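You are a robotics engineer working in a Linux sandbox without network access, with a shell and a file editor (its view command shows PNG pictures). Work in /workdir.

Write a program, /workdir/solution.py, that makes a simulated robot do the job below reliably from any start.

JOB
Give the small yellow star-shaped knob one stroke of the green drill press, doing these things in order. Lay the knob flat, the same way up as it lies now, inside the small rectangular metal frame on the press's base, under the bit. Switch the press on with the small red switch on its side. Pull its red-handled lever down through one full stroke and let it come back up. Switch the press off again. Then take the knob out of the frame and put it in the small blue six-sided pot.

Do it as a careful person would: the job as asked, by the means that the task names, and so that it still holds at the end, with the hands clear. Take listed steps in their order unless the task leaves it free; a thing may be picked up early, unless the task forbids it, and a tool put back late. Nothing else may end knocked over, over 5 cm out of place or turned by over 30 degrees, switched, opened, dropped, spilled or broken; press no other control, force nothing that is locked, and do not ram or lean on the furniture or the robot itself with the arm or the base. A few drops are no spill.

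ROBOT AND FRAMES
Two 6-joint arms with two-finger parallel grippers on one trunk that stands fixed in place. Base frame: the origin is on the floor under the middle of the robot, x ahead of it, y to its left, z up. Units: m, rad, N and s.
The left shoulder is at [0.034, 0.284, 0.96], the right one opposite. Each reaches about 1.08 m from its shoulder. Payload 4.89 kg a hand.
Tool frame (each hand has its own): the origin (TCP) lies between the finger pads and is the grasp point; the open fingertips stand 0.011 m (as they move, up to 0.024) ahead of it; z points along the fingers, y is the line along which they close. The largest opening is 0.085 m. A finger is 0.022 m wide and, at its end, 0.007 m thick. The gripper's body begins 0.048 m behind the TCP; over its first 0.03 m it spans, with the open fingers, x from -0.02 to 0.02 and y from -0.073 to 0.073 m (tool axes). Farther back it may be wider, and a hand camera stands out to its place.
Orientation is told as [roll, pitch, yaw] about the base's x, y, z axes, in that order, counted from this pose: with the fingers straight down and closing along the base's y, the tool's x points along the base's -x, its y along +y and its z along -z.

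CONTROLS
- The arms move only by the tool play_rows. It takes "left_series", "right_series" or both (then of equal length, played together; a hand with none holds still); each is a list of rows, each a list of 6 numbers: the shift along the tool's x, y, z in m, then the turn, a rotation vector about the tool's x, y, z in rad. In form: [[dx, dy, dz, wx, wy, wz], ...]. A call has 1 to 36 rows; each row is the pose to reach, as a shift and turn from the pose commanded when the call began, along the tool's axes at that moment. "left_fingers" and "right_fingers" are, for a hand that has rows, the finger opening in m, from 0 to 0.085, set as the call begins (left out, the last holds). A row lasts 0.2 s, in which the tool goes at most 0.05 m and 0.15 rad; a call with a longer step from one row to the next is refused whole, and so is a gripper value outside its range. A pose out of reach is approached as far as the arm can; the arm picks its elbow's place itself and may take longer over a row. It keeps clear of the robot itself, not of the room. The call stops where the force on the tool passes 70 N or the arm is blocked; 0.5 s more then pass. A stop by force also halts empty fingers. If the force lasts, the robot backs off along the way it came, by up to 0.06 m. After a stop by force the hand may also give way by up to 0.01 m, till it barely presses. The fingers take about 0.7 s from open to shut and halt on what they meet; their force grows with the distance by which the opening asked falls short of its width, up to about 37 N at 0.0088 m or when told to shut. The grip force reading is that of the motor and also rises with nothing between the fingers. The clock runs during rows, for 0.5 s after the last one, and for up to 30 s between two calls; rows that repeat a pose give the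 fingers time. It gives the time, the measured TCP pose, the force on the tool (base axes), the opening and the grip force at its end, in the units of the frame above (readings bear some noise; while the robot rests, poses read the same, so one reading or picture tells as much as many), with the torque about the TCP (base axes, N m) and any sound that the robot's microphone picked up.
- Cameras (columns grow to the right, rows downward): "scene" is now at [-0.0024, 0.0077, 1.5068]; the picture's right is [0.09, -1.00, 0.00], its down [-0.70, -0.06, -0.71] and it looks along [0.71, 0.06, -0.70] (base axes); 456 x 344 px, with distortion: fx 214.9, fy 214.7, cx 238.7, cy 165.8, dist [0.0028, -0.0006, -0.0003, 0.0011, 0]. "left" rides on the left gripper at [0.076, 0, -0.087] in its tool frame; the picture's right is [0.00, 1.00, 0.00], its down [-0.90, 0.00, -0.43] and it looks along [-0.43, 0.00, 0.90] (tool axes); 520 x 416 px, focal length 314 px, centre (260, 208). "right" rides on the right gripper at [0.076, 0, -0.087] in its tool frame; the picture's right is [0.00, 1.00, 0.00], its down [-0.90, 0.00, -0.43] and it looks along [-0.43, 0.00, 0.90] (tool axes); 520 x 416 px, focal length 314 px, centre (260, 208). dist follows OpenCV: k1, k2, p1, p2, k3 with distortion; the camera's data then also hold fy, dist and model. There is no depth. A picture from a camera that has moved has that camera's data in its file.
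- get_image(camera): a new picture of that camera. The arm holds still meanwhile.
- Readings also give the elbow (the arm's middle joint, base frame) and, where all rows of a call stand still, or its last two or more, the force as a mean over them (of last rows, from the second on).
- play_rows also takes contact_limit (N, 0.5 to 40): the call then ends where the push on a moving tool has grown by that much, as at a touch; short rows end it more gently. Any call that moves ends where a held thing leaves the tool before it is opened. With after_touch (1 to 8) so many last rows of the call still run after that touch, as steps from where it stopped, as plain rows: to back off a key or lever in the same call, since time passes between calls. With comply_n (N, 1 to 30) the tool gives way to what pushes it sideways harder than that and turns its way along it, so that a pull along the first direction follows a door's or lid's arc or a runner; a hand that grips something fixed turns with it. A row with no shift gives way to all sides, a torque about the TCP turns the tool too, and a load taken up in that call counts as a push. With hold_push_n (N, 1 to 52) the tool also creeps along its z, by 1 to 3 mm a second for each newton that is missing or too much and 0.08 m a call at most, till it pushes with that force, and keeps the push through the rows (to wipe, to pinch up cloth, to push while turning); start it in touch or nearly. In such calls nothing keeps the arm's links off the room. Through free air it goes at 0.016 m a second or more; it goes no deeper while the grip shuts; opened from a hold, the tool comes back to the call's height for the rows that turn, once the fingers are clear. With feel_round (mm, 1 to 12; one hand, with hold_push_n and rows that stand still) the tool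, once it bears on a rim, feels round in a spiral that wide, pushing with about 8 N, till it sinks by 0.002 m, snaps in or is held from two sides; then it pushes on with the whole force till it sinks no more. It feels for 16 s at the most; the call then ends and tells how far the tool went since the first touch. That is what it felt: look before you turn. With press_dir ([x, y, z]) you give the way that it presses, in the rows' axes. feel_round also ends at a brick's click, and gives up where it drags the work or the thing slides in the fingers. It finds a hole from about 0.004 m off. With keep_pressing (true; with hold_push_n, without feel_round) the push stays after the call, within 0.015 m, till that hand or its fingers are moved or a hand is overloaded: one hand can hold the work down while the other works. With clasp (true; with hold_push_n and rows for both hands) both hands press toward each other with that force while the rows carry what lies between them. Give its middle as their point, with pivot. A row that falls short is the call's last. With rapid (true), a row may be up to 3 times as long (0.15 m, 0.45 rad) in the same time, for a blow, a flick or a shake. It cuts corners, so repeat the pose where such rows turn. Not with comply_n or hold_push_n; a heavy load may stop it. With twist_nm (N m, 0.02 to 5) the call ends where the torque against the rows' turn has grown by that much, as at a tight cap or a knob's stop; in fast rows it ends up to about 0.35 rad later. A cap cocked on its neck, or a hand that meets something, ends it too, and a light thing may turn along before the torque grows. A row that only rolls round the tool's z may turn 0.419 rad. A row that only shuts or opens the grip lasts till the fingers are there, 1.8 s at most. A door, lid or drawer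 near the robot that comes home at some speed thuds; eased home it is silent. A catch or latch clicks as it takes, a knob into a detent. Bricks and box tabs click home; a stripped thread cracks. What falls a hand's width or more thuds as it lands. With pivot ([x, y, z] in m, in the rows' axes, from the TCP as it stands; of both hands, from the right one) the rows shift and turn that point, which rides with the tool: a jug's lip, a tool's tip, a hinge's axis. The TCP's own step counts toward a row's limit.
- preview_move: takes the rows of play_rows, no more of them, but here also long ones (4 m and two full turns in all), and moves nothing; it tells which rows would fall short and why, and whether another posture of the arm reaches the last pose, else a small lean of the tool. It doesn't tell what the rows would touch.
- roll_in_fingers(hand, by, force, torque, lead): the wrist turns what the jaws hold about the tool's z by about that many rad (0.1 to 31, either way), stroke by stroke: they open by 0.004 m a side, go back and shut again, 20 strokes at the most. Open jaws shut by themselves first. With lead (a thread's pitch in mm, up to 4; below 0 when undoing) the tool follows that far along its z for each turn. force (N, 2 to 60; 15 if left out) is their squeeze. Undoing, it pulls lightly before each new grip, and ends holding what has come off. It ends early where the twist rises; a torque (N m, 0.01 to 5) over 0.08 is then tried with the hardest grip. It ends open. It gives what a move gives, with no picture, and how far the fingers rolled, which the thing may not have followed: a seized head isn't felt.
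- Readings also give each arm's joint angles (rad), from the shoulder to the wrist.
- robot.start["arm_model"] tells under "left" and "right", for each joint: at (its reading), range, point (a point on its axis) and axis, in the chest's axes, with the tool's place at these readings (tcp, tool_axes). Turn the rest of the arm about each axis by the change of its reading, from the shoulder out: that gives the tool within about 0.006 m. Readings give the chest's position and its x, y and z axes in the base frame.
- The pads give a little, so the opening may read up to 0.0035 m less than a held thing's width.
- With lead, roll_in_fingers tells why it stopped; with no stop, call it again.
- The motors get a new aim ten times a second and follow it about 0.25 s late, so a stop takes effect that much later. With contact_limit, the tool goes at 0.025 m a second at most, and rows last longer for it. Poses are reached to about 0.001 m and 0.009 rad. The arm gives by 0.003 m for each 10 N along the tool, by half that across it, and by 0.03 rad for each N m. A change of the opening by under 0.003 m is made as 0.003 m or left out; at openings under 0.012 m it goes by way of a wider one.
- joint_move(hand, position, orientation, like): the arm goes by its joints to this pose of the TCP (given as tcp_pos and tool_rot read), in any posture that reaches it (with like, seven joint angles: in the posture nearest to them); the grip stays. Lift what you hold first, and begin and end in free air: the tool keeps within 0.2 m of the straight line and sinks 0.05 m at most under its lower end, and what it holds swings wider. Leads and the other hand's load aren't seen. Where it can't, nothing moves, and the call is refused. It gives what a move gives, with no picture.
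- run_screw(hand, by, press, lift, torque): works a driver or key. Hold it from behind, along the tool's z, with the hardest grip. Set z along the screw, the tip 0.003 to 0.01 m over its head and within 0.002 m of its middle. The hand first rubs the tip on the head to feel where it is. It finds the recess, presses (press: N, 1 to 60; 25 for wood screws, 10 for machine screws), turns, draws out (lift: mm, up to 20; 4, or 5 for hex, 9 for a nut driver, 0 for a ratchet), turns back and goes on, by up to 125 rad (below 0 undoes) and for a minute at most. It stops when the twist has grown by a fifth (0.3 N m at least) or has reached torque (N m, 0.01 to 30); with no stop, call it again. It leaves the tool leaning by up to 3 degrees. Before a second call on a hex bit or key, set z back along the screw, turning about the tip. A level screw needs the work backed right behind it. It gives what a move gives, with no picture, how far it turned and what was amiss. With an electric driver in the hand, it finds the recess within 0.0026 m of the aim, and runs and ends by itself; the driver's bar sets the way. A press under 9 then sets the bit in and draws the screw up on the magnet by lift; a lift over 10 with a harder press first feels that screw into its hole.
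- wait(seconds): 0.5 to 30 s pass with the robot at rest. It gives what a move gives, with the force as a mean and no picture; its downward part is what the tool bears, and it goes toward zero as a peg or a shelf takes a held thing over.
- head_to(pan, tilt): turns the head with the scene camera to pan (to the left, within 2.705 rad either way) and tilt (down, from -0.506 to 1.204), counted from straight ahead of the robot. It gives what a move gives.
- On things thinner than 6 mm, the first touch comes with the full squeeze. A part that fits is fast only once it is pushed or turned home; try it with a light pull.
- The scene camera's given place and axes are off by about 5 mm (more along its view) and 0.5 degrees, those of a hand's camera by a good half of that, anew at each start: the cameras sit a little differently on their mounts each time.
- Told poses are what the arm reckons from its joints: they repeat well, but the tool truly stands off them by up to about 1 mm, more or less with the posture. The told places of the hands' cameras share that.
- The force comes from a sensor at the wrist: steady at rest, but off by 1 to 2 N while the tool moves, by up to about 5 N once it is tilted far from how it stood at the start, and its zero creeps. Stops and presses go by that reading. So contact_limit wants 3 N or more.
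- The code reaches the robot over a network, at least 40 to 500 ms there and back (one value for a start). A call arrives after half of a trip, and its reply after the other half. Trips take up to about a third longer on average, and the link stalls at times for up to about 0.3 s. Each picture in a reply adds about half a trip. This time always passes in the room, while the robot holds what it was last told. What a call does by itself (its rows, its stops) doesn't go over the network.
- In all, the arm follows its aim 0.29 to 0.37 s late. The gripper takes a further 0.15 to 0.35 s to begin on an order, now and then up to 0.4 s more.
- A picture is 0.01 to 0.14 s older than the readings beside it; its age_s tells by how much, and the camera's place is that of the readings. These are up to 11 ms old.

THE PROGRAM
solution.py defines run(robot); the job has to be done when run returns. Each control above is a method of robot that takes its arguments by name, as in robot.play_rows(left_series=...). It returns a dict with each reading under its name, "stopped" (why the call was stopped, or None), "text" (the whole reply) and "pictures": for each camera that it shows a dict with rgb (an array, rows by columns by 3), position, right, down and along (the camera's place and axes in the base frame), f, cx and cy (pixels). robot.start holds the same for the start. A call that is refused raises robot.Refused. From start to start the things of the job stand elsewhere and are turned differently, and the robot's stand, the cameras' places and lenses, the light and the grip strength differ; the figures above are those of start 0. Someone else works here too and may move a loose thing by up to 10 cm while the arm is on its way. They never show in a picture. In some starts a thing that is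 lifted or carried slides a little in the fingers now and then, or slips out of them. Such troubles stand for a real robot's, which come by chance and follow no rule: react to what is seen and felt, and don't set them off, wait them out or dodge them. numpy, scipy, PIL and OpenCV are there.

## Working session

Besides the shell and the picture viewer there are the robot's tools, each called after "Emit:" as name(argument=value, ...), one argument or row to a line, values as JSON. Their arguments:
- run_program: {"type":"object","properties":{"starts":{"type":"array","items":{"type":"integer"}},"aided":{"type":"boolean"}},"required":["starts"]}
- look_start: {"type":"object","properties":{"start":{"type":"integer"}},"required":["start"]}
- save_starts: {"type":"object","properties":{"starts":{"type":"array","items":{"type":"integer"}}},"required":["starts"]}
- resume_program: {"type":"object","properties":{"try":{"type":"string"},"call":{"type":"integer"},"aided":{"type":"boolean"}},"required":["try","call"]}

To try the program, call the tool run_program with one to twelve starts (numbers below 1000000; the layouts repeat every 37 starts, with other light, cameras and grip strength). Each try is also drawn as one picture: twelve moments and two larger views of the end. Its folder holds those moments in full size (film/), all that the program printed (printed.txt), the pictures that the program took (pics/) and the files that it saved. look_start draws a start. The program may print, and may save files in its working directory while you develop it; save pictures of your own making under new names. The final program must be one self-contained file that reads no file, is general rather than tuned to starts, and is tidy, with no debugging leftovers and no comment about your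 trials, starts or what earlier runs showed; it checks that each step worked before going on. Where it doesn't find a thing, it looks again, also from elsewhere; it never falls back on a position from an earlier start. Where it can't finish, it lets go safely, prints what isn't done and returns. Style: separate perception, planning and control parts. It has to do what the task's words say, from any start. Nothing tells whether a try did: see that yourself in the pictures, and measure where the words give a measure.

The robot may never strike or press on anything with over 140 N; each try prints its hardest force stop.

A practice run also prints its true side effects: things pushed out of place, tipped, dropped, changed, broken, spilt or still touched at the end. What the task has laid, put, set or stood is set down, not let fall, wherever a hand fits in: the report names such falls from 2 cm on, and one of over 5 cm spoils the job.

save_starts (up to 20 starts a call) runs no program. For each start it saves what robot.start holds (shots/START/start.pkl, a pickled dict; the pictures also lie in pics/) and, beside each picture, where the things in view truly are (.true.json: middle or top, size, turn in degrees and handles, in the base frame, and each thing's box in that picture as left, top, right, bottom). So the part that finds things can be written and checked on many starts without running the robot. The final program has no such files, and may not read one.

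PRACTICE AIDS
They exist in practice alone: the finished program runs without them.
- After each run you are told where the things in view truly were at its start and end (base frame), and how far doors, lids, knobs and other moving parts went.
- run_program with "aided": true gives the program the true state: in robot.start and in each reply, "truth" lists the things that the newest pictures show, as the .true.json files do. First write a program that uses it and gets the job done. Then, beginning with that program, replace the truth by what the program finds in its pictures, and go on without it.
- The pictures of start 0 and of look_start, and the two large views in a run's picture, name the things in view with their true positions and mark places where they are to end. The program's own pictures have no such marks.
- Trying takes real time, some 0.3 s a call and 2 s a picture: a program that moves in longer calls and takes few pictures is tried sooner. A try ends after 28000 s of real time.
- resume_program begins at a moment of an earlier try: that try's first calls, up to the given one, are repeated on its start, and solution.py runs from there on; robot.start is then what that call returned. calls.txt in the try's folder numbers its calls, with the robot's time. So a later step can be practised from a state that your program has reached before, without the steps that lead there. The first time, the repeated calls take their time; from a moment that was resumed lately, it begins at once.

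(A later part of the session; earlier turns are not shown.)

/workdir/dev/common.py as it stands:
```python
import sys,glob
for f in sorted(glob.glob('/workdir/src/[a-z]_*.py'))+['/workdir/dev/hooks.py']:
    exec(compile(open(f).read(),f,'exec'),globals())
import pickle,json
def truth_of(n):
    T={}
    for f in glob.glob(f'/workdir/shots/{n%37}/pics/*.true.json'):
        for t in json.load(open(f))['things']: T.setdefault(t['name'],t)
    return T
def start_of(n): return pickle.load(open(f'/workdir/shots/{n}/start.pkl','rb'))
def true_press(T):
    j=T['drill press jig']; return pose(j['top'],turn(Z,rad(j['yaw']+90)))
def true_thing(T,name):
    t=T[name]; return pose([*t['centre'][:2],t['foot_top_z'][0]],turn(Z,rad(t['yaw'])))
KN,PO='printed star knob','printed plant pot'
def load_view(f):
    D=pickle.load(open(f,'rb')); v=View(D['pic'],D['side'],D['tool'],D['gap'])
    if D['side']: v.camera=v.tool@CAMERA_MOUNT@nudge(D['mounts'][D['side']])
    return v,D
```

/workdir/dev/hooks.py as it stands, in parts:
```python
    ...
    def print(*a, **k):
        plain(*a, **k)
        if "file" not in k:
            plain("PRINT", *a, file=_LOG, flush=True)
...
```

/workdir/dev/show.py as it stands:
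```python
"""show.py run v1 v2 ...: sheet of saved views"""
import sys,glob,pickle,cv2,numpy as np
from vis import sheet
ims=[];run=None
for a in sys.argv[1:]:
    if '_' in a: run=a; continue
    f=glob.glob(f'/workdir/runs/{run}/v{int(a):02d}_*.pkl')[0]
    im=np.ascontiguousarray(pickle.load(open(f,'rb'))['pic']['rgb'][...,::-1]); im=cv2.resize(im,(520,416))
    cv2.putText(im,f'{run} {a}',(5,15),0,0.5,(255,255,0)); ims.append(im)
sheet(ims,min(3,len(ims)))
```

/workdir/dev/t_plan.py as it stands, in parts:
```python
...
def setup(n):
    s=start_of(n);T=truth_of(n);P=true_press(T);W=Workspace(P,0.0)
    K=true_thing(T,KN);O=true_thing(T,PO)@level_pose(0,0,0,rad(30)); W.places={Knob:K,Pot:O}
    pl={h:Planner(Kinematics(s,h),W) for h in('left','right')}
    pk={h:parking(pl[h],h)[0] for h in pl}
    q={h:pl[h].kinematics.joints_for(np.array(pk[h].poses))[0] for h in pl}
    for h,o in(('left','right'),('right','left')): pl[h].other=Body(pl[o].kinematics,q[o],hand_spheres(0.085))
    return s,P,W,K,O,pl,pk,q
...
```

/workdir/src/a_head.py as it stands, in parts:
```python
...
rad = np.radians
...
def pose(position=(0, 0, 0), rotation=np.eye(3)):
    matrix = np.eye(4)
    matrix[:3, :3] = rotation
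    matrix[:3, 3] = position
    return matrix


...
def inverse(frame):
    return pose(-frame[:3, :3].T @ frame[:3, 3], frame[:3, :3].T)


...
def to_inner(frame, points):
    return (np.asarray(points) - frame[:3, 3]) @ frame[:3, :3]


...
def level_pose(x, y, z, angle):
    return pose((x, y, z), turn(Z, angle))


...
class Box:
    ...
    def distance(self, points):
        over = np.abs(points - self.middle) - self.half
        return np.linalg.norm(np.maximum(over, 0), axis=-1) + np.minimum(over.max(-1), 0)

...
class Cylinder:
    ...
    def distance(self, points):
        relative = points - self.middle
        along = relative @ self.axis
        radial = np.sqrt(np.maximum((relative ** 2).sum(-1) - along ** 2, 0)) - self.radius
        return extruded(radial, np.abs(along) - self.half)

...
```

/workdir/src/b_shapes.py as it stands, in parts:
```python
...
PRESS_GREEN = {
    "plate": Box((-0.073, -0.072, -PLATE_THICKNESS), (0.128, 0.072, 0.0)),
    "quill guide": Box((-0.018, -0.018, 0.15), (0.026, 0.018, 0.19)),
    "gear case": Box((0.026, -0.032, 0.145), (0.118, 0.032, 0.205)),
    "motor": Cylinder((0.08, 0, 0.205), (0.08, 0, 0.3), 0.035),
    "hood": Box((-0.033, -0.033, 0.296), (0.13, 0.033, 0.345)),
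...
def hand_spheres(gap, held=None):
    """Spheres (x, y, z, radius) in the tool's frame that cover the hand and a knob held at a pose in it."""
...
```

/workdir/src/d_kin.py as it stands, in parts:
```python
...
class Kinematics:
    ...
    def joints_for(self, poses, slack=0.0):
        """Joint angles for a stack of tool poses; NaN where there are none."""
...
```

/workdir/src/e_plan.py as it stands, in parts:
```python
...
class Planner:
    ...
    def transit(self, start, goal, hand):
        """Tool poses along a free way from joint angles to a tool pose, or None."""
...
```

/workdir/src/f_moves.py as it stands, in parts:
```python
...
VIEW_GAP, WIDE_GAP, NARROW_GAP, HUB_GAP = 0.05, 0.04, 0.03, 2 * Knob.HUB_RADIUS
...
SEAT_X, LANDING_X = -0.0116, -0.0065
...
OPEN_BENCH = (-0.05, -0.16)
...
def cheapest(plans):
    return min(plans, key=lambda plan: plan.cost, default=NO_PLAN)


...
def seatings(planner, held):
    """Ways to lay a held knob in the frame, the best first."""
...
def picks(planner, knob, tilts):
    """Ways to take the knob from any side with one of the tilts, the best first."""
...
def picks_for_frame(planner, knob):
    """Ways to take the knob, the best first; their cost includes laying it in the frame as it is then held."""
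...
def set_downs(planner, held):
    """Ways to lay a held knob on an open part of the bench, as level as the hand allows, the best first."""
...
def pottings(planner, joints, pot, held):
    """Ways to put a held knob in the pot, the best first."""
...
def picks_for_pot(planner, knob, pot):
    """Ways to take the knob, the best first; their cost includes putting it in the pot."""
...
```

Emit:
run_program(
  starts=[9010,9011,9012,9013,9014,9015,9016,9017],
)

```text
start 9010: the program ran to its end; ended at 117 s after 50 calls; force stops 0; side effects: star knob on the floor; picture: runs/017_start9010/film.png
truly, at the start (base frame, m): printed star knob middle [0.931, -0.071, 0.752], turned -54.0 degrees; drill press jig top [0.718, 0.109, 0.76], turned -45.0 degrees; drill press power switch middle [0.748, 0.195, 0.935], slid to 0.0 (shut 0.0, open 0.014); drill press lever middle [0.746, 0.069, 1.029], turned to -0.0 degrees (shut 0.0, open 78.0); printed plant pot middle [0.639, 0.019, 0.768], turned -155.0 degrees; drill press ram middle [0.719, 0.111, 0.943], slid to -0.0 (shut 0.0, open 0.055); drill press chuck middle [0.718, 0.109, 0.861], turned to 0.0 degrees (shut 0.0, open 360.0)
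truly, at the end (base frame, m): printed star knob middle [0.54, -0.603, 0.014], turned -68.0 degrees; drill press jig top [0.718, 0.109, 0.76], turned -45.0 degrees; drill press power switch middle [0.748, 0.195, 0.935], slid to 0.0 (shut 0.0, open 0.014); drill press lever middle [0.746, 0.069, 1.029], turned to -0.0 degrees (shut 0.0, open 78.0); printed plant pot middle [0.639, 0.019, 0.768], turned -155.0 degrees; filament spool middle [0.317, 0.997, 0.71], turned -39.0 degrees; filament spool middle [0.187, 1.127, 0.71], turned 86.0 degrees; filament spool middle [0.386, 0.928, 0.71], turned -83.0 degrees
truly, parts that move: drill press power switch slides from 0 (shut) to 14 (open) mm: 0 at the start, 0 to 0 on the way, 0 at the end; drill press lever turns from 0 (shut) to 78 (open) degrees: -0 at the start, -0 to -0 on the way, -0 at the end; drill press ram slides from 0 (shut) to 55 (open) mm: -0 at the start, -0 to -0 on the way, -0 at the end; drill press chuck turns from 0 (shut) to 360 (open) degrees: 0 at the start, 0 to 0 on the way, 0 at the end; red model car front wheels turns from 0 (shut) to 360 (open) degrees: -0 at the start, -0 to -0 on the way, -0 at the end; disc sander disc turns from 0 (shut) to 360 (open) degrees: 0 at the start, 0 to 0 on the way, 0 at the end; disc sander power switch slides from 0 (shut) to 14 (open) mm: 0 at the start, 0 to 0 on the way, 0 at the end
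Setback: the knob slipped out of the fingers.
Stopped, because the knob wasn't found standing on the bench. Not done: lay the knob in the frame; switch the press on; pull the lever; switch the press off; put the knob in the pot; move the hands clear.

start 9011: the program ran to its end; ended at 293 s after 126 calls; force stops 0; side effects: star knob on the floor; picture: runs/017_start9011/film.png
truly, at the start (base frame, m): printed star knob middle [0.73, 0.054, 0.752], turned -101.0 degrees; drill press jig top [0.541, 0.074, 0.76], turned -45.0 degrees; drill press power switch middle [0.572, 0.159, 0.935], slid to 0.0 (shut 0.0, open 0.014); drill press lever middle [0.569, 0.033, 1.029], turned to -0.0 degrees (shut 0.0, open 78.0); printed plant pot middle [0.351, 0.105, 0.768], turned -127.0 degrees; drill press ram middle [0.542, 0.075, 0.943], slid to -0.0 (shut 0.0, open 0.055); drill press chuck middle [0.541, 0.074, 0.861], turned to 0.0 degrees (shut 0.0, open 360.0)
truly, at the end (base frame, m): printed star knob middle [0.33, -0.464, 0.012], turned 140.0 degrees; drill press jig top [0.541, 0.074, 0.76], turned -45.0 degrees; drill press power switch middle [0.572, 0.159, 0.935], slid to -0.0 (shut 0.0, open 0.014); drill press lever middle [0.569, 0.033, 1.029], turned to -0.0 degrees (shut 0.0, open 78.0); printed plant pot middle [0.351, 0.105, 0.768], turned -127.0 degrees; red model car front wheels middle [0.259, 0.8, 0.913], turned to -0.0 degrees (shut 0.0, open 360.0); model car middle [0.248, 0.841, 0.928], turned 105.0 degrees; red model car rear wheels middle [0.237, 0.883, 0.913], turned to -0.0 degrees (shut 0.0, open 360.0); filament spool middle [0.209, 0.893, 0.71], turned -83.0 degrees; filament spool middle [0.266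, 0.836, 0.71], turned 43.0 degrees; filament spool middle [0.14, 0.962, 0.71], turned -39.0 degrees
truly, parts that move: drill press power switch slides from 0 (shut) to 14 (open) mm: 0 at the start, 0 to 14 on the way, -0 at the end; drill press lever turns from 0 (shut) to 78 (open) degrees: -0 at the start, -0 to 76.6 on the way, -0 at the end; drill press ram slides from 0 (shut) to 55 (open) mm: -0 at the start, -0 to 53.5 on the way, -0 at the end; drill press chuck turns from 0 (shut) to 360 (open) degrees: 0 at the start, 0 to 151865 on the way, 151865 at the end; red model car front wheels turns from 0 (shut) to 360 (open) degrees: -0 at the start, -0 to -0 on the way, -0 at the end; red model car rear wheels turns from 0 (shut) to 360 (open) degrees: -0 at the start, -0 to -0 on the way, -0 at the end; blue model car rear wheels turns from 0 (shut) to 360 (open) degrees: -0 at the start, -0 to -0 on the way, -0 at the end; blue model car front wheels turns from 0 (shut) to 360 (open) degrees: -0 at the start, -0 to -0 on the way, -0 at the end
Setback: the knob slipped out of the fingers.
Setback: the knob slipped out of the fingers.
Stopped, because the knob wasn't found standing on the bench. Not done: put the knob in the pot; move the hands clear.

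start 9012: the program ran to its end; ended at 288 s after 110 calls; force stops 0; side effects: none; picture: runs/017_start9012/film.png
truly, at the start (base frame, m): printed star knob middle [0.921, -0.198, 0.752], turned 58.0 degrees; drill press jig top [0.785, 0.02, 0.76], turned -90.0 degrees; drill press power switch middle [0.867, 0.059, 0.935], slid to 0.0 (shut 0.0, open 0.014); drill press lever middle [0.776, -0.029, 1.029], turned to -0.0 degrees (shut 0.0, open 78.0); printed plant pot middle [0.765, 0.208, 0.768], turned 124.0 degrees
truly, at the end (base frame, m): printed star knob middle [0.765, 0.208, 0.756], turned -94.0 degrees; drill press jig top [0.785, 0.02, 0.76], turned -90.0 degrees; drill press power switch middle [0.867, 0.059, 0.935], slid to -0.0 (shut 0.0, open 0.014); drill press lever middle [0.776, -0.029, 1.029], turned to -0.0 degrees (shut 0.0, open 78.0); printed plant pot middle [0.765, 0.207, 0.768], turned 124.0 degrees
truly, parts that move: drill press power switch slides from 0 (shut) to 14 (open) mm: 0 at the start, 0 to 14 on the way, -0 at the end; drill press lever turns from 0 (shut) to 78 (open) degrees: -0 at the start, -0 to 76.6 on the way, -0 at the end; drill press ram slides from 0 (shut) to 55 (open) mm: -0 at the start, -0 to 53.5 on the way, -0 at the end; drill press chuck turns from 0 (shut) to 360 (open) degrees: 0 at the start, 0 to 159070 on the way, 159070 at the end; disc sander disc turns from 0 (shut) to 360 (open) degrees: 0 at the start, 0 to 0 on the way, 0 at the end
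Setback: the knob slipped out of the fingers.
Setback: the knob slipped out of the fingers.
The job is done.

start 9013: the program ran to its end; ended at 294 s after 116 calls; force stops 0; side effects: none; picture: runs/017_start9013/film.png
truly, at the start (base frame, m): printed star knob middle [0.711, -0.003, 0.752], turned 122.0 degrees; drill press jig top [0.612, 0.074, 0.76], turned -45.0 degrees; drill press power switch middle [0.642, 0.159, 0.935], slid to 0.0 (shut 0.0, open 0.014); drill press lever middle [0.64, 0.033, 1.029], turned to -0.0 degrees (shut 0.0, open 78.0); printed plant pot middle [0.47, 0.17, 0.768], turned -165.0 degrees; drill press ram middle [0.613, 0.075, 0.943], slid to -0.0 (shut 0.0, open 0.055); drill press chuck middle [0.612, 0.074, 0.861], turned to 0.0 degrees (shut 0.0, open 360.0)
truly, at the end (base frame, m): printed star knob middle [0.469, 0.17, 0.756], turned 8.0 degrees; drill press jig top [0.612, 0.074, 0.76], turned -45.0 degrees; drill press power switch middle [0.642, 0.159, 0.935], slid to -0.0 (shut 0.0, open 0.014); drill press lever middle [0.64, 0.033, 1.029], turned to -0.0 degrees (shut 0.0, open 78.0); printed plant pot middle [0.47, 0.169, 0.768], turned -166.0 degrees; model car middle [0.46, 0.7, 0.928], turned 120.0 degrees
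truly, parts that move: drill press power switch slides from 0 (shut) to 14 (open) mm: 0 at the start, 0 to 14 on the way, -0 at the end; drill press lever turns from 0 (shut) to 78 (open) degrees: -0 at the start, -0 to 76.6 on the way, -0 at the end; drill press ram slides from 0 (shut) to 55 (open) mm: -0 at the start, -0 to 53.5 on the way, -0 at the end; drill press chuck turns from 0 (shut) to 360 (open) degrees: 0 at the start, 0 to 157602 on the way, 157602 at the end; blue model car rear wheels turns from 0 (shut) to 360 (open) degrees: -0 at the start, -0 to -0 on the way, -0 at the end; disc sander disc turns from 0 (shut) to 360 (open) degrees: 0 at the start, 0 to 0 on the way, 0 at the end; red model car front wheels turns from 0 (shut) to 360 (open) degrees: -0 at the start, -0 to -0 on the way, -0 at the end
Setback: the knob slipped out of the fingers.
Setback: the knob slipped out of the fingers.
Setback: the knob slipped out of the fingers.
The job is done.

start 9014: the program ran to its end; ended at 150 s after 62 calls; force stops 0; side effects: none; picture: runs/017_start9014/film.png
truly, at the start (base frame, m): printed star knob middle [0.723, -0.183, 0.752], turned -145.0 degrees; drill press jig top [0.682, 0.074, 0.76], turned -45.0 degrees; drill press power switch middle [0.713, 0.159, 0.935], slid to 0.0 (shut 0.0, open 0.014); drill press lever middle [0.711, 0.033, 1.029], turned to -0.0 degrees (shut 0.0, open 78.0); printed plant pot middle [0.532, 0.213, 0.768], turned -141.0 degrees; drill press ram middle [0.683, 0.075, 0.943], slid to -0.0 (shut 0.0, open 0.055)
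truly, at the end (base frame, m): printed star knob middle [0.641, -0.011, 0.762], turned -160.0 degrees; drill press jig top [0.682, 0.074, 0.76], turned -45.0 degrees; drill press power switch middle [0.713, 0.159, 0.935], slid to 0.0 (shut 0.0, open 0.014); drill press lever middle [0.711, 0.033, 1.029], turned to -0.0 degrees (shut 0.0, open 78.0); printed plant pot middle [0.532, 0.213, 0.768], turned -141.0 degrees; filament spool middle [0.282, 0.962, 0.71], turned -39.0 degrees
truly, parts that move: drill press power switch slides from 0 (shut) to 14 (open) mm: 0 at the start, 0 to 0 on the way, 0 at the end; drill press lever turns from 0 (shut) to 78 (open) degrees: -0 at the start, -0 to -0 on the way, -0 at the end; drill press ram slides from 0 (shut) to 55 (open) mm: -0 at the start, -0 to -0 on the way, -0 at the end; red model car front wheels turns from 0 (shut) to 360 (open) degrees: -0 at the start, -0 to -0 on the way, -0 at the end; drill press chuck turns from 0 (shut) to 360 (open) degrees: 0 at the start, 0 to 0 on the way, 0 at the end; disc sander disc turns from 0 (shut) to 360 (open) degrees: 0 at the start, 0 to 0 on the way, 0 at the end; disc sander power switch slides from 0 (shut) to 14 (open) mm: 0 at the start, 0 to 0 on the way, 0 at the end; blue model car front wheels turns from 0 (shut) to 360 (open) degrees: -0 at the start, -0 to -0 on the way, -0 at the end
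Setback: the knob slipped out of the fingers.
Stopped, because the knob wasn't found standing on the bench. Not done: lay the knob in the frame; switch the press on; pull the lever; switch the press off; put the knob in the pot; move the hands clear.

start 9015: the program ran to its end; ended at 332 s after 110 calls; force stops 0; side effects: none; picture: runs/017_start9015/film.png
truly, at the start (base frame, m): printed star knob middle [0.849, -0.098, 0.752], turned 95.0 degrees; drill press jig top [0.612, 0.003, 0.76], turned -45.0 degrees; drill press power switch middle [0.642, 0.089, 0.935], slid to 0.0 (shut 0.0, open 0.014); drill press lever middle [0.64, -0.037, 1.029], turned to -0.0 degrees (shut 0.0, open 78.0); printed plant pot middle [0.588, 0.217, 0.768], turned -11.0 degrees; drill press ram middle [0.613, 0.005, 0.943], slid to -0.0 (shut 0.0, open 0.055); drill press chuck middle [0.612, 0.003, 0.861], turned to 0.0 degrees (shut 0.0, open 360.0)
truly, at the end (base frame, m): printed star knob middle [0.587, 0.217, 0.756], turned 129.0 degrees; drill press jig top [0.612, 0.003, 0.76], turned -45.0 degrees; drill press power switch middle [0.642, 0.089, 0.935], slid to -0.0 (shut 0.0, open 0.014); drill press lever middle [0.64, -0.037, 1.029], turned to -0.0 degrees (shut 0.0, open 78.0); printed plant pot middle [0.588, 0.217, 0.768], turned -11.0 degrees
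truly, parts that move: drill press power switch slides from 0 (shut) to 14 (open) mm: 0 at the start, 0 to 14 on the way, -0 at the end; drill press lever turns from 0 (shut) to 78 (open) degrees: -0 at the start, -0 to 76.6 on the way, -0 at the end; drill press ram slides from 0 (shut) to 55 (open) mm: -0 at the start, -0 to 53.5 on the way, -0 at the end; drill press chuck turns from 0 (shut) to 360 (open) degrees: 0 at the start, 0 to 177992 on the way, 177992 at the end; blue model car rear wheels turns from 0 (shut) to 360 (open) degrees: -0 at the start, -0 to -0 on the way, -0 at the end; disc sander disc turns from 0 (shut) to 360 (open) degrees: 0 at the start, 0 to 0 on the way, 0 at the end; red model car front wheels turns from 0 (shut) to 360 (open) degrees: -0 at the start, -0 to -0 on the way, -0 at the end; blue model car front wheels turns from 0 (shut) to 360 (open) degrees: -0 at the start, -0 to -0 on the way, -0 at the end
Setback: the knob slipped out of the fingers.
Setback: the knob slipped out of the fingers.
The job is done.

start 9016: the program ran to its end; ended at 318 s after 137 calls; force stops 0; side effects: star knob on the floor; picture: runs/017_start9016/film.png
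truly, at the start (base frame, m): printed star knob middle [0.878, -0.004, 0.752], turned 4.0 degrees; drill press jig top [0.647, 0.109, 0.76], turned -45.0 degrees; drill press power switch middle [0.678, 0.195, 0.935], slid to 0.0 (shut 0.0, open 0.014); drill press lever middle [0.675, 0.069, 1.029], turned to -0.0 degrees (shut 0.0, open 78.0); printed plant pot middle [0.541, 0.046, 0.768], turned 72.0 degrees
truly, at the end (base frame, m): printed star knob middle [0.093, -0.26, 0.012], turned -24.0 degrees; drill press jig top [0.647, 0.109, 0.76], turned -45.0 degrees; drill press power switch middle [0.678, 0.195, 0.935], slid to -0.0 (shut 0.0, open 0.014); drill press lever middle [0.675, 0.069, 1.029], turned to -0.0 degrees (shut 0.0, open 78.0); printed plant pot middle [0.541, 0.046, 0.768], turned 72.0 degrees; model car middle [0.354, 0.877, 0.928], turned 105.0 degrees; red model car rear wheels middle [0.343, 0.918, 0.913], turned to -0.0 degrees (shut 0.0, open 360.0); filament spool middle [0.246, 0.997, 0.71], turned -39.0 degrees; filament spool middle [0.315, 0.928, 0.71], turned -83.0 degrees; model car middle [0.495, 0.735, 0.928], turned 120.0 degrees
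truly, parts that move: drill press power switch slides from 0 (shut) to 14 (open) mm: 0 at the start, 0 to 14 on the way, -0 at the end; drill press lever turns from 0 (shut) to 78 (open) degrees: -0 at the start, -0 to 76.6 on the way, -0 at the end; red model car rear wheels turns from 0 (shut) to 360 (open) degrees: -0 at the start, -0 to -0 on the way, -0 at the end; red model car front wheels turns from 0 (shut) to 360 (open) degrees: -0 at the start, -0 to -0 on the way, -0 at the end; blue model car rear wheels turns from 0 (shut) to 360 (open) degrees: -0 at the start, -0 to -0 on the way, -0 at the end; drill press ram slides from 0 (shut) to 55 (open) mm: -0 at the start, -0 to 53.4 on the way, -0 at the end; drill press chuck turns from 0 (shut) to 360 (open) degrees: 0 at the start, 0 to 155546 on the way, 155546 at the end; disc sander disc turns from 0 (shut) to 360 (open) degrees: 0 at the start, 0 to 0 on the way, 0 at the end
Setback: the knob slipped out of the fingers.
Setback: the knob slipped out of the fingers.
Stopped, because the knob wasn't found standing on the bench. Not done: put the knob in the pot; move the hands clear.

start 9017: the program ran to its end; ended at 928 s after 403 calls; force stops 0; side effects: none; picture: runs/017_start9017/film.png
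truly, at the start (base frame, m): printed star knob middle [0.633, -0.011, 0.752], turned 1.0 degrees; drill press jig top [0.682, 0.074, 0.76], turned -45.0 degrees; drill press power switch middle [0.713, 0.159, 0.935], slid to 0.0 (shut 0.0, open 0.014); drill press lever middle [0.711, 0.033, 1.029], turned to -0.0 degrees (shut 0.0, open 78.0); printed plant pot middle [0.527, 0.05, 0.768], turned 49.0 degrees; drill press ram middle [0.683, 0.075, 0.943], slid to -0.0 (shut 0.0, open 0.055)
truly, at the end (base frame, m): printed star knob middle [0.604, -0.018, 0.754], turned 70.0 degrees; drill press jig top [0.682, 0.074, 0.76], turned -45.0 degrees; drill press power switch middle [0.713, 0.159, 0.935], slid to -0.0 (shut 0.0, open 0.014); drill press lever middle [0.711, 0.033, 1.029], turned to -0.0 degrees (shut 0.0, open 78.0); printed plant pot middle [0.527, 0.05, 0.768], turned 48.0 degrees; red model car rear wheels middle [0.378, 0.883, 0.913], turned to -0.0 degrees (shut 0.0, open 360.0); model car middle [0.389, 0.841, 0.928], turned 105.0 degrees; filament spool middle [0.282, 0.962, 0.71], turned -39.0 degrees; filament spool middle [0.151, 1.092, 0.71], turned 86.0 degrees; filament spool middle [0.351, 0.893, 0.71], turned -83.0 degrees
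truly, parts that move: drill press power switch slides from 0 (shut) to 14 (open) mm: 0 at the start, 0 to 14 on the way, -0 at the end; drill press lever turns from 0 (shut) to 78 (open) degrees: -0 at the start, -0 to 76.6 on the way, -0 at the end; drill press ram slides from 0 (shut) to 55 (open) mm: -0 at the start, -0 to 53.5 on the way, -0 at the end; red model car rear wheels turns from 0 (shut) to 360 (open) degrees: -0 at the start, -0 to -0 on the way, -0 at the end; red model car front wheels turns from 0 (shut) to 360 (open) degrees: -0 at the start, -0 to -0 on the way, -0 at the end; drill press chuck turns from 0 (shut) to 360 (open) degrees: 0 at the start, 0 to 152406 on the way, 152406 at the end; disc sander disc turns from 0 (shut) to 360 (open) degrees: 0 at the start, 0 to 0 on the way, 0 at the end
Setback: the knob slipped out of the fingers.
Setback: the knob slipped out of the fingers.
Setback: the knob didn't go into the frame.
Setback: the knob slipped out of the fingers.
Setback: the knob isn't where it was.
Setback: the knob isn't where it was.
Setback: the knob isn't where it was.
Setback: the knob isn't where it was.
Setback: the knob isn't where it was.
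Setback: the knob isn't where it was.
Setback: the knob isn't where it was.
Setback: the knob isn't where it was.
Stopped, because it didn't work in several attempts. Not done: put the knob in the pot; move the hands clear.
```

```bash
cd /workdir; for d in runs/017*; do echo "== $d"; grep -E -A3 "INJECT|left the tool" $d/log.txt | grep -vE "^--|PRINT|pick|noticed|warm|seen pot" | cut -c1-150; done
```

```text
== runs/017_start9010
[ 47.9 v7] INJECT drop at 0.6577 [-0.0732 -0.1643  0.2097]
[ 49.8 v7]    reply right  ['heard: thud, thud'] gap 0.0224
[ 52.0 v7]    reply right  ['heard: thud'] gap 0.0000
== runs/017_start9011
[ 42.1 v7] INJECT drop at 0.759 [-0.0502 -0.0389  0.0248]
[ 50.3 v8] seen knob 0.89 [-51.7 -40.8  -0.1] -6.6
[209.1 v21] INJECT drop at 0.4044 [-0.0787  0.0556  0.0707]
[210.6 v21]    reply right  ['heard: thud, thud'] gap 0.0225
== runs/017_start9012
[ 43.5 v7] INJECT drop at 0.9342 [-0.0336 -0.1643  0.0251]
[ 49.9 v8] seen knob 0.96 [ -32.9 -157.6  -19.7] 7.6
[224.9 v21] INJECT drop at 0.1832 [-0.0491  0.0338  0.052 ]
== runs/017_start9013
[ 39.5 v7]    reply right stopped in row 6 (right hand): the held thing left the tool; the commanded pose is now the measured one [] gap 0.0000
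[ 43.5 v8] seen knob 0.93 [  11.9 -124.7  -19.3] 2.6
[ 58.2 v9] INJECT drop at 0.8039 [-0.0431 -0.0318  0.0252]
[ 64.2 v10] seen knob 0.85 [-49.2 -36.6   1.2] 0.3
[235.8 v23] INJECT drop at 0.3467 [-0.0496  0.0554  0.0705]
== runs/017_start9014
[ 42.0 v7] INJECT drop at 0.9066 [-0.0679 -0.0207  0.0249]
[ 49.8 v8] seen knob 0.53 [-83.6 -34.6 -20. ] 10.8
[ 57.0 v9] seen knob 0.51 [-81.  -24.5 -18.5] 31.5
== runs/017_start9015
[ 56.9 v7] INJECT drop at 0.8125 [-0.0265 -0.0506  0.0245]
[ 66.0 v8] seen knob 0.93 [-26.4 -49.4   0.5] -6.5
[263.4 v21] INJECT drop at 0.1986 [-0.0214  0.0767  0.0512]
== runs/017_start9016
[ 43.0 v7] INJECT drop at 0.2225 [ 0.0422 -0.1861  0.0248]
[ 51.5 v8] seen knob 0.96 [  49.9 -183.   -19.3] 4.5
[216.9 v21] INJECT drop at 0.5205 [-0.0837 -0.0663  0.0768]
[218.7 v21]    reply right  ['heard: thud, thud'] gap 0.0220
== runs/017_start9017
[ 42.3 v7]    reply right stopped in row 6 (right hand): the held thing left the tool; the commanded pose is now the measured one [] gap 0.0000
[ 46.2 v8] seen knob 0.95 [-100.5  -21.8  -19.5] -35.6
[ 61.0 v9] INJECT drop at 0.4369 [-0.0969 -0.014   0.0245]
[ 68.9 v10] seen knob 0.95 [-96.4 -13.2 -19.6] 35.7
[302.3 v28] INJECT drop at 0.8654 [-0.1144  0.0747  0.0713]
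```

```bash
cd /workdir; grep -vE "survey|noticed|switch|warm|aim " runs/017_start9017/log.txt | head -48 | cut -c1-150; sed -n 8,40p runs/017_start9017/calls.txt | cut -c1-160 | head -14
```

```text
[  0.0 v1] STEP lay the knob in the frame
[ 28.7 v6] seen knob 0.92 [-94.1 -24.8 -19.4] 28.4
[ 28.7 v6] pick right 0.0 0.0
[ 34.2 v7] still there knob 0.8662 0.0004 1.0
[ 42.3 v7]    reply right stopped in row 6 (right hand): the held thing left the tool; the commanded pose is now the measured one [] gap 0.0000
PRINT Setback: the knob slipped out of the fingers.
[ 46.2 v8] seen knob 0.95 [-100.5  -21.8  -19.5] -35.6
[ 46.2 v8] pick right 0.0 0.0
[ 50.9 v9] still there knob 0.9068 0.0003 1.0
[ 61.0 v9] INJECT drop at 0.4369 [-0.0969 -0.014   0.0245]
PRINT Setback: the knob slipped out of the fingers.
[ 68.9 v10] seen knob 0.95 [-96.4 -13.2 -19.6] 35.7
[ 68.9 v10] pick right 0.0 0.0
[ 73.4 v11] still there knob 0.8551 0.0002 1.0
[ 84.0 v12] in hand 0.9031 [ 0.0001  0.0001 -0.0001  0.0018  0.0056  0.0004]
[ 90.9 v12] landed 0 [-0.0013 -0.0005  0.0075]
[ 95.5 v12] landed 0.0015 [-0.0019  0.0004  0.0077]
[100.3 v12] landed -0.0015 [ 0.     -0.0008  0.0076]
[105.6 v12] landed 0.003 [-0.0018  0.001   0.0074]
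[110.5 v12] landed -0.003 [ 0.0017 -0.0017  0.0077]
PRINT Setback: the knob didn't go into the frame.
[117.2 v13] in hand 0.9183 [ 0.0001  0.0002 -0.0046  0.0005  0.1317  0.0429]
[119.5 v14] in hand 0.8274 [ 0.0001 -0.0002  0.     -0.002   0.0024 -0.0294]
[135.6 v15] seen knob 0.94 [ -27.8 -159.6  -19.4] 28.1
[135.6 v15] pick right 0.0 0.0
[140.7 v16] still there knob 0.9539 0.0006 1.0
[152.0 v17] in hand 0.9246 [-0.0004 -0.0004 -0.0012  0.0001  0.022   0.0183]
[160.1 v17] landed 0 [0.0003 0.0005 0.001 ]
[163.9 v17] at wall [0.0017 0.0001 0.0018]
[172.9 v18] seen knob 0.86 [-11.   -0.7   0.8] 27.6
[200.9 v20] STEP pull the lever
[232.2 v21]    reply right stopped in row 32 (right hand): touch ['heard: thud, thud'] gap 0.0352
[232.2 v21] lever 78.0 [ 0.2 -0.1  9.5] 0.0352
[268.2 v25] STEP put the knob in the pot
[282.8 v26] seen pot 0.98 [-127.    93.4  -20.7] -25.8
[288.1 v27] seen knob 0.79 [-11.1  -0.8   1. ] 24.7
[290.9 v28] still there knob 0.8478 0.0002 1.0
[302.3 v28] INJECT drop at 0.8654 [-0.1144  0.0747  0.0713]
PRINT Setback: the knob slipped out of the fingers.
[310.8 v29] seen pot 0.99 [-125.7   93.9  -19.9] -26.6
[314.7 v30] seen knob 0.63 [-21.2 248.1 -19.7] -7.8
[319.8 v31] seen no knob
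[340.4 v33] seen knob 0.43 [-114.4  -12.8  -18.9] 16.3
[345.6 v34] seen knob 0.64 [-114.8   -6.5  -18.5] 10.6
[351.2 v35] seen knob 0.41 [-116.1  -15.7  -19.8] 9.0
[355.1 v36] seen knob 0.36 [-110.   -11.7  -18.4] -2.1
[358.4 v37] seen no knob
[361.7 v38] seen no knob
8 25.7 s play_rows
9 25.9 s get_image
10 28.7 s play_rows
11 29.0 s get_image
12 34.2 s play_rows
13 34.5 s get_image
14 38.1 s play_rows
15 40.6 s play_rows
16 42.3 s play_rows
17 46.2 s play_rows
18 46.5 s get_image
19 50.9 s play_rows
20 51.1 s get_image
21 54.9 s play_rows
```

```bash
cd /workdir/dev; cat t_plan.py; python show.py 017_start9014 8 9 017_start9017 30 33 34 35
```

```text
from common import *
import time
def setup(n):
    s=start_of(n);T=truth_of(n);P=true_press(T);W=Workspace(P,0.0)
    K=true_thing(T,KN);O=true_thing(T,PO)@level_pose(0,0,0,rad(30)); W.places={Knob:K,Pot:O}
    pl={h:Planner(Kinematics(s,h),W) for h in('left','right')}
    pk={h:parking(pl[h],h)[0] for h in pl}
    q={h:pl[h].kinematics.joints_for(np.array(pk[h].poses))[0] for h in pl}
    for h,o in(('left','right'),('right','left')): pl[h].other=Body(pl[o].kinematics,q[o],hand_spheres(0.085))
    return s,P,W,K,O,pl,pk,q
def azt(P,G):
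    z=P[:3,:3].T@G[:3,2]; return '%4d/%2d'%(round(np.degrees(np.arctan2(z[1],z[0]))),round(np.degrees(np.arccos(-z[2]))))
if __name__=='__main__':
  for n in map(int,sys.argv[1:]) if sys.argv[1:] else range(37):
    s,P,W,K,O,pl,pk,q=setup(n); print(n,[pk[h].poses[0][:3,3] for h in pl])
    for h in pl:
        t=time.time(); W.places[Knob]=K; p=cheapest(picks_for_frame(pl[h],K)); out='   %5s pick %5.2f '%(h,p.cost)
        if p.poses is not None:
            held=inverse(p.poses[-1])@K; z=cheapest(seatings(pl[h],held)); out+=azt(P,p.poses[-1])+' seat %.2f '%z.cost+azt(P,z.poses[-1])
        else: out+=' '*25
        t1=time.time(); W.places[Knob]=P@level_pose(SEAT_X,0,0,0)
        w=cheapest(switch_ways(pl[h])); out+=' | sw %5.2f '%w.cost+(azt(P,w.poses[1]) if w.poses else ' '*7)
        t2=time.time()
        l=cheapest([LeverPath.best(pl[h],f) for f in(0,np.pi)]); out+=' | lev %5.2f '%l.cost
        if l.poses: out+='%d '%l.poses.flip+' '.join('%d,%d'%tuple(np.round(np.degrees(x))) for x in l.poses.stances[::2])
        print(out,' t %.1f %.1f %.1f'%(t1-t,t2-t1,time.time()-t2),flush=True)
```

View /workdir/dev/m.png

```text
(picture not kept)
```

```bash
cd /workdir/dev; cat > t_carry.py <<'E'
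from t_plan import *
def describe(P,way,held):
    if way is None: return 'NONE'
    k=to_inner(P,(np.array(way)@held)[:,:3,3]); tilt=np.degrees(np.arccos(np.clip((np.array(way)@held)[:,2,2],-1,1))).max()
    edge=np.abs(PRESS_GREEN['plate'].distance(np.c_[k[:,:2],np.full(len(k),0.0)]+0)-0)<0.02
    side=np.maximum(np.abs(k[:,0]-0.0275)-0.1005,np.abs(k[:,1])-0.072); edge=(side>-0.006)&(side<0.02)
    d=np.r_[0,np.linalg.norm(np.diff(k,axis=0),axis=1)]
    return 'zmax %3d xmin %4d tilt %2d len %3d edge %3d@%2d'%(1000*k[:,2].max(),1000*k[:,0].min(),tilt,1000*d.sum(),1000*d[edge].sum(),1000*k[edge,2].max() if edge.any() else 0)
def go(pl,start,plans,held):
    q=pl.kinematics.joints_for(start[None])[0]
    for p in plans:
        w=pl.transit(q,p.poses[0],hand_spheres(HUB_GAP,held),*([held] if 'held' in pl.transit.__code__.co_varnames else []))
        if w is not None: return [start]+w
for n in map(int,sys.argv[1:]):
    s,P,W,K,O,pl,pk,q=setup(n); t=time.time()
    ps={h:cheapest(picks_for_frame(pl[h],K)) for h in pl}; h=min(pl,key=lambda h:ps[h].cost+(1.2 if h=='left' else 0))
    easy=min(cheapest(picks_for_frame(pl[g],P@pose((*OPEN_BENCH,-0.02)))).cost for g in pl)
    p=ps[h]; out='%2d %s'%(n,h[0])
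    if p.cost>easy+2.5:
        ps={g:cheapest(picks(pl[g],K,rad([0,15,30,42]))) for g in pl}; h=min(pl,key=lambda h:ps[h].cost+(1.2 if h=='left' else 0)); p=ps[h]
        held=inverse(p.poses[-1])@K; del W.places[Knob]
        out+=' relay '+describe(P,go(pl[h],p.poses[0],set_downs(pl[h],held),held),held)
    else:
        held=inverse(p.poses[-1])@K; del W.places[Knob]
        out+=' seat  '+describe(P,go(pl[h],p.poses[0],seatings(pl[h],held),held),held)
    S=P@level_pose(SEAT_X,0,0,0); W.places[Knob]=S
    h=min(pl,key=lambda g:cheapest(picks_for_pot(pl[g],S,O)).cost+(1.2 if g=='left' else 0))
    p=picks_for_pot(pl[h],S,O)[0]; held=inverse(p.poses[-1])@S; del W.places[Knob]
    out+=' | %s pot '%h[0]+describe(P,go(pl[h],p.poses[0],pottings(pl[h],pl[h].kinematics.joints_for(p.poses[0][None])[0],O,held),held),held)
    print(out,'%.0fs'%(time.time()-t),flush=True)
E
seq 0 36 | xargs -P 2 -n 19 python t_carry.py | sort -n
```

```text
 0 r seat  zmax  25 xmin  -56 tilt  0 len 197 edge  34@25 | r pot zmax  80 xmin  -56 tilt  9 len 295 edge  39@57 1s
 1 r seat  zmax  25 xmin  -56 tilt  0 len 165 edge  35@25 | r pot zmax  80 xmin  -81 tilt  9 len 144 edge  47@80 1s
 2 r seat  zmax  25 xmin  -56 tilt  0 len 179 edge  23@25 | r pot zmax  80 xmin  -64 tilt  9 len 249 edge  33@79 1s
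 3 r seat  zmax  25 xmin  -56 tilt  0 len 116 edge  21@25 | r pot zmax  80 xmin -126 tilt  9 len 142 edge  60@79 1s
 4 r seat  zmax  25 xmin  -56 tilt  0 len 252 edge  45@25 | l pot zmax  80 xmin  -57 tilt  9 len 226 edge  56@80 1s
 5 r seat  zmax  25 xmin  -56 tilt  0 len 249 edge  35@25 | r pot zmax  80 xmin  -66 tilt  9 len 195 edge  24@78 1s
 6 r seat  zmax 224 xmin -164 tilt  0 len 518 edge 127@189 | r pot zmax  80 xmin -126 tilt  9 len 200 edge  50@76 1s
 7 r seat  zmax  25 xmin -138 tilt  0 len 185 edge  57@25 | r pot zmax  80 xmin  -56 tilt  9 len 297 edge  20@51 1s
 8 r seat  zmax  25 xmin  -56 tilt  0 len 176 edge  35@25 | r pot zmax  54 xmin -108 tilt  9 len  65 edge  26@46 1s
 9 r seat  zmax  25 xmin -115 tilt  0 len  69 edge  23@25 | r pot zmax  80 xmin -131 tilt  9 len 221 edge  80@78 1s
10 r seat  zmax  25 xmin -153 tilt  0 len 206 edge  57@25 | r pot zmax  80 xmin -117 tilt  9 len 127 edge  50@79 1s
11 r seat  zmax  25 xmin -138 tilt  0 len  83 edge  35@25 | r pot zmax  80 xmin  -56 tilt  9 len 308 edge  31@78 1s
12 r seat  zmax  25 xmin -125 tilt  0 len 171 edge  57@25 | r pot zmax  80 xmin  -56 tilt  9 len 239 edge  47@62 1s
13 r seat  zmax  25 xmin  -56 tilt  0 len 226 edge  35@25 | r pot zmax  80 xmin  -56 tilt  9 len 251 edge  22@60 1s
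14 r seat  zmax 225 xmin -111 tilt  0 len 488 edge  76@206 | r pot zmax  80 xmin -124 tilt  9 len 197 edge  70@79 1s
15 r seat  zmax  25 xmin  -99 tilt  0 len 116 edge  69@25 | r pot zmax  80 xmin -131 tilt  9 len 177 edge  68@76 1s
16 r relay zmax  25 xmin  -44 tilt  0 len 263 edge   0@ 0 | r pot zmax  80 xmin  -56 tilt  9 len 136 edge  22@77 1s
17 r seat  zmax  25 xmin  -56 tilt  0 len 233 edge  56@25 | r pot zmax  80 xmin  -57 tilt  9 len 196 edge  25@78 1s
18 r seat  zmax  25 xmin  -56 tilt  0 len 242 edge  19@25 | l pot zmax  80 xmin  -60 tilt  9 len 217 edge  43@80 1s
19 r seat  zmax 225 xmin  -73 tilt  0 len 542 edge  57@146 | r pot zmax  79 xmin -121 tilt  9 len 108 edge  64@79 1s
20 r seat  zmax  25 xmin  -56 tilt  0 len 233 edge  37@25 | r pot zmax  80 xmin -114 tilt  9 len 189 edge  80@80 1s
21 r relay zmax  25 xmin  -44 tilt  0 len 175 edge   0@ 0 | r pot zmax  80 xmin  -56 tilt  9 len 211 edge  36@78 1s
22 r seat  zmax  25 xmin  -56 tilt  0 len 136 edge  22@25 | r pot zmax  80 xmin  -56 tilt  9 len 191 edge  35@80 1s
23 r seat  zmax  25 xmin -167 tilt  0 len 238 edge  59@25 | r pot zmax  80 xmin  -56 tilt  9 len 228 edge  37@77 1s
24 r seat  zmax  25 xmin  -56 tilt  0 len 271 edge  35@25 | r pot zmax  80 xmin  -56 tilt  9 len 305 edge  40@57 1s
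25 r seat  zmax  25 xmin  -56 tilt  0 len 269 edge  23@24 | r pot zmax  80 xmin -121 tilt  9 len 198 edge  66@79 1s
26 r seat  zmax  25 xmin -109 tilt  0 len  58 edge  35@25 | r pot zmax  80 xmin -129 tilt  9 len 147 edge  62@79 1s
27 r seat  zmax  25 xmin  -40 tilt  0 len 238 edge  35@24 | r pot zmax  82 xmin -135 tilt 20 len 135 edge  33@81 1s
28 r seat  zmax  25 xmin -108 tilt  0 len 105 edge  58@25 | r pot zmax  80 xmin  -71 tilt  9 len 218 edge  25@75 1s
29 r seat  zmax  25 xmin  -56 tilt  0 len 305 edge  35@25 | r pot zmax  80 xmin  -76 tilt  9 len 202 edge 107@80 1s
30 r seat  zmax  25 xmin  -56 tilt  0 len 135 edge  22@25 | r pot zmax  80 xmin  -56 tilt  9 len 216 edge  37@78 1s
31 r seat  zmax  25 xmin  -56 tilt  0 len 274 edge  36@25 | r pot zmax  80 xmin  -61 tilt  9 len 263 edge  21@77 1s
32 r seat  zmax  25 xmin -170 tilt  0 len 314 edge  69@25 | r pot zmax  80 xmin  -87 tilt  9 len 181 edge 118@80 1s
33 r seat  zmax  25 xmin  -56 tilt  0 len 211 edge  23@25 | r pot zmax  80 xmin  -60 tilt  9 len 262 edge  21@77 1s
34 r seat  zmax  25 xmin  -40 tilt  0 len 250 edge  23@25 | r pot zmax  82 xmin  -73 tilt 20 len 240 edge  81@82 1s
35 r seat  zmax  25 xmin  -63 tilt  0 len 196 edge  43@25 | r pot zmax  80 xmin  -88 tilt  9 len 197 edge  94@80 1s
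36 r seat  zmax  25 xmin  -56 tilt  0 len 214 edge  23@25 | r pot zmax  80 xmin -131 tilt  9 len 208 edge  68@77 1s
```

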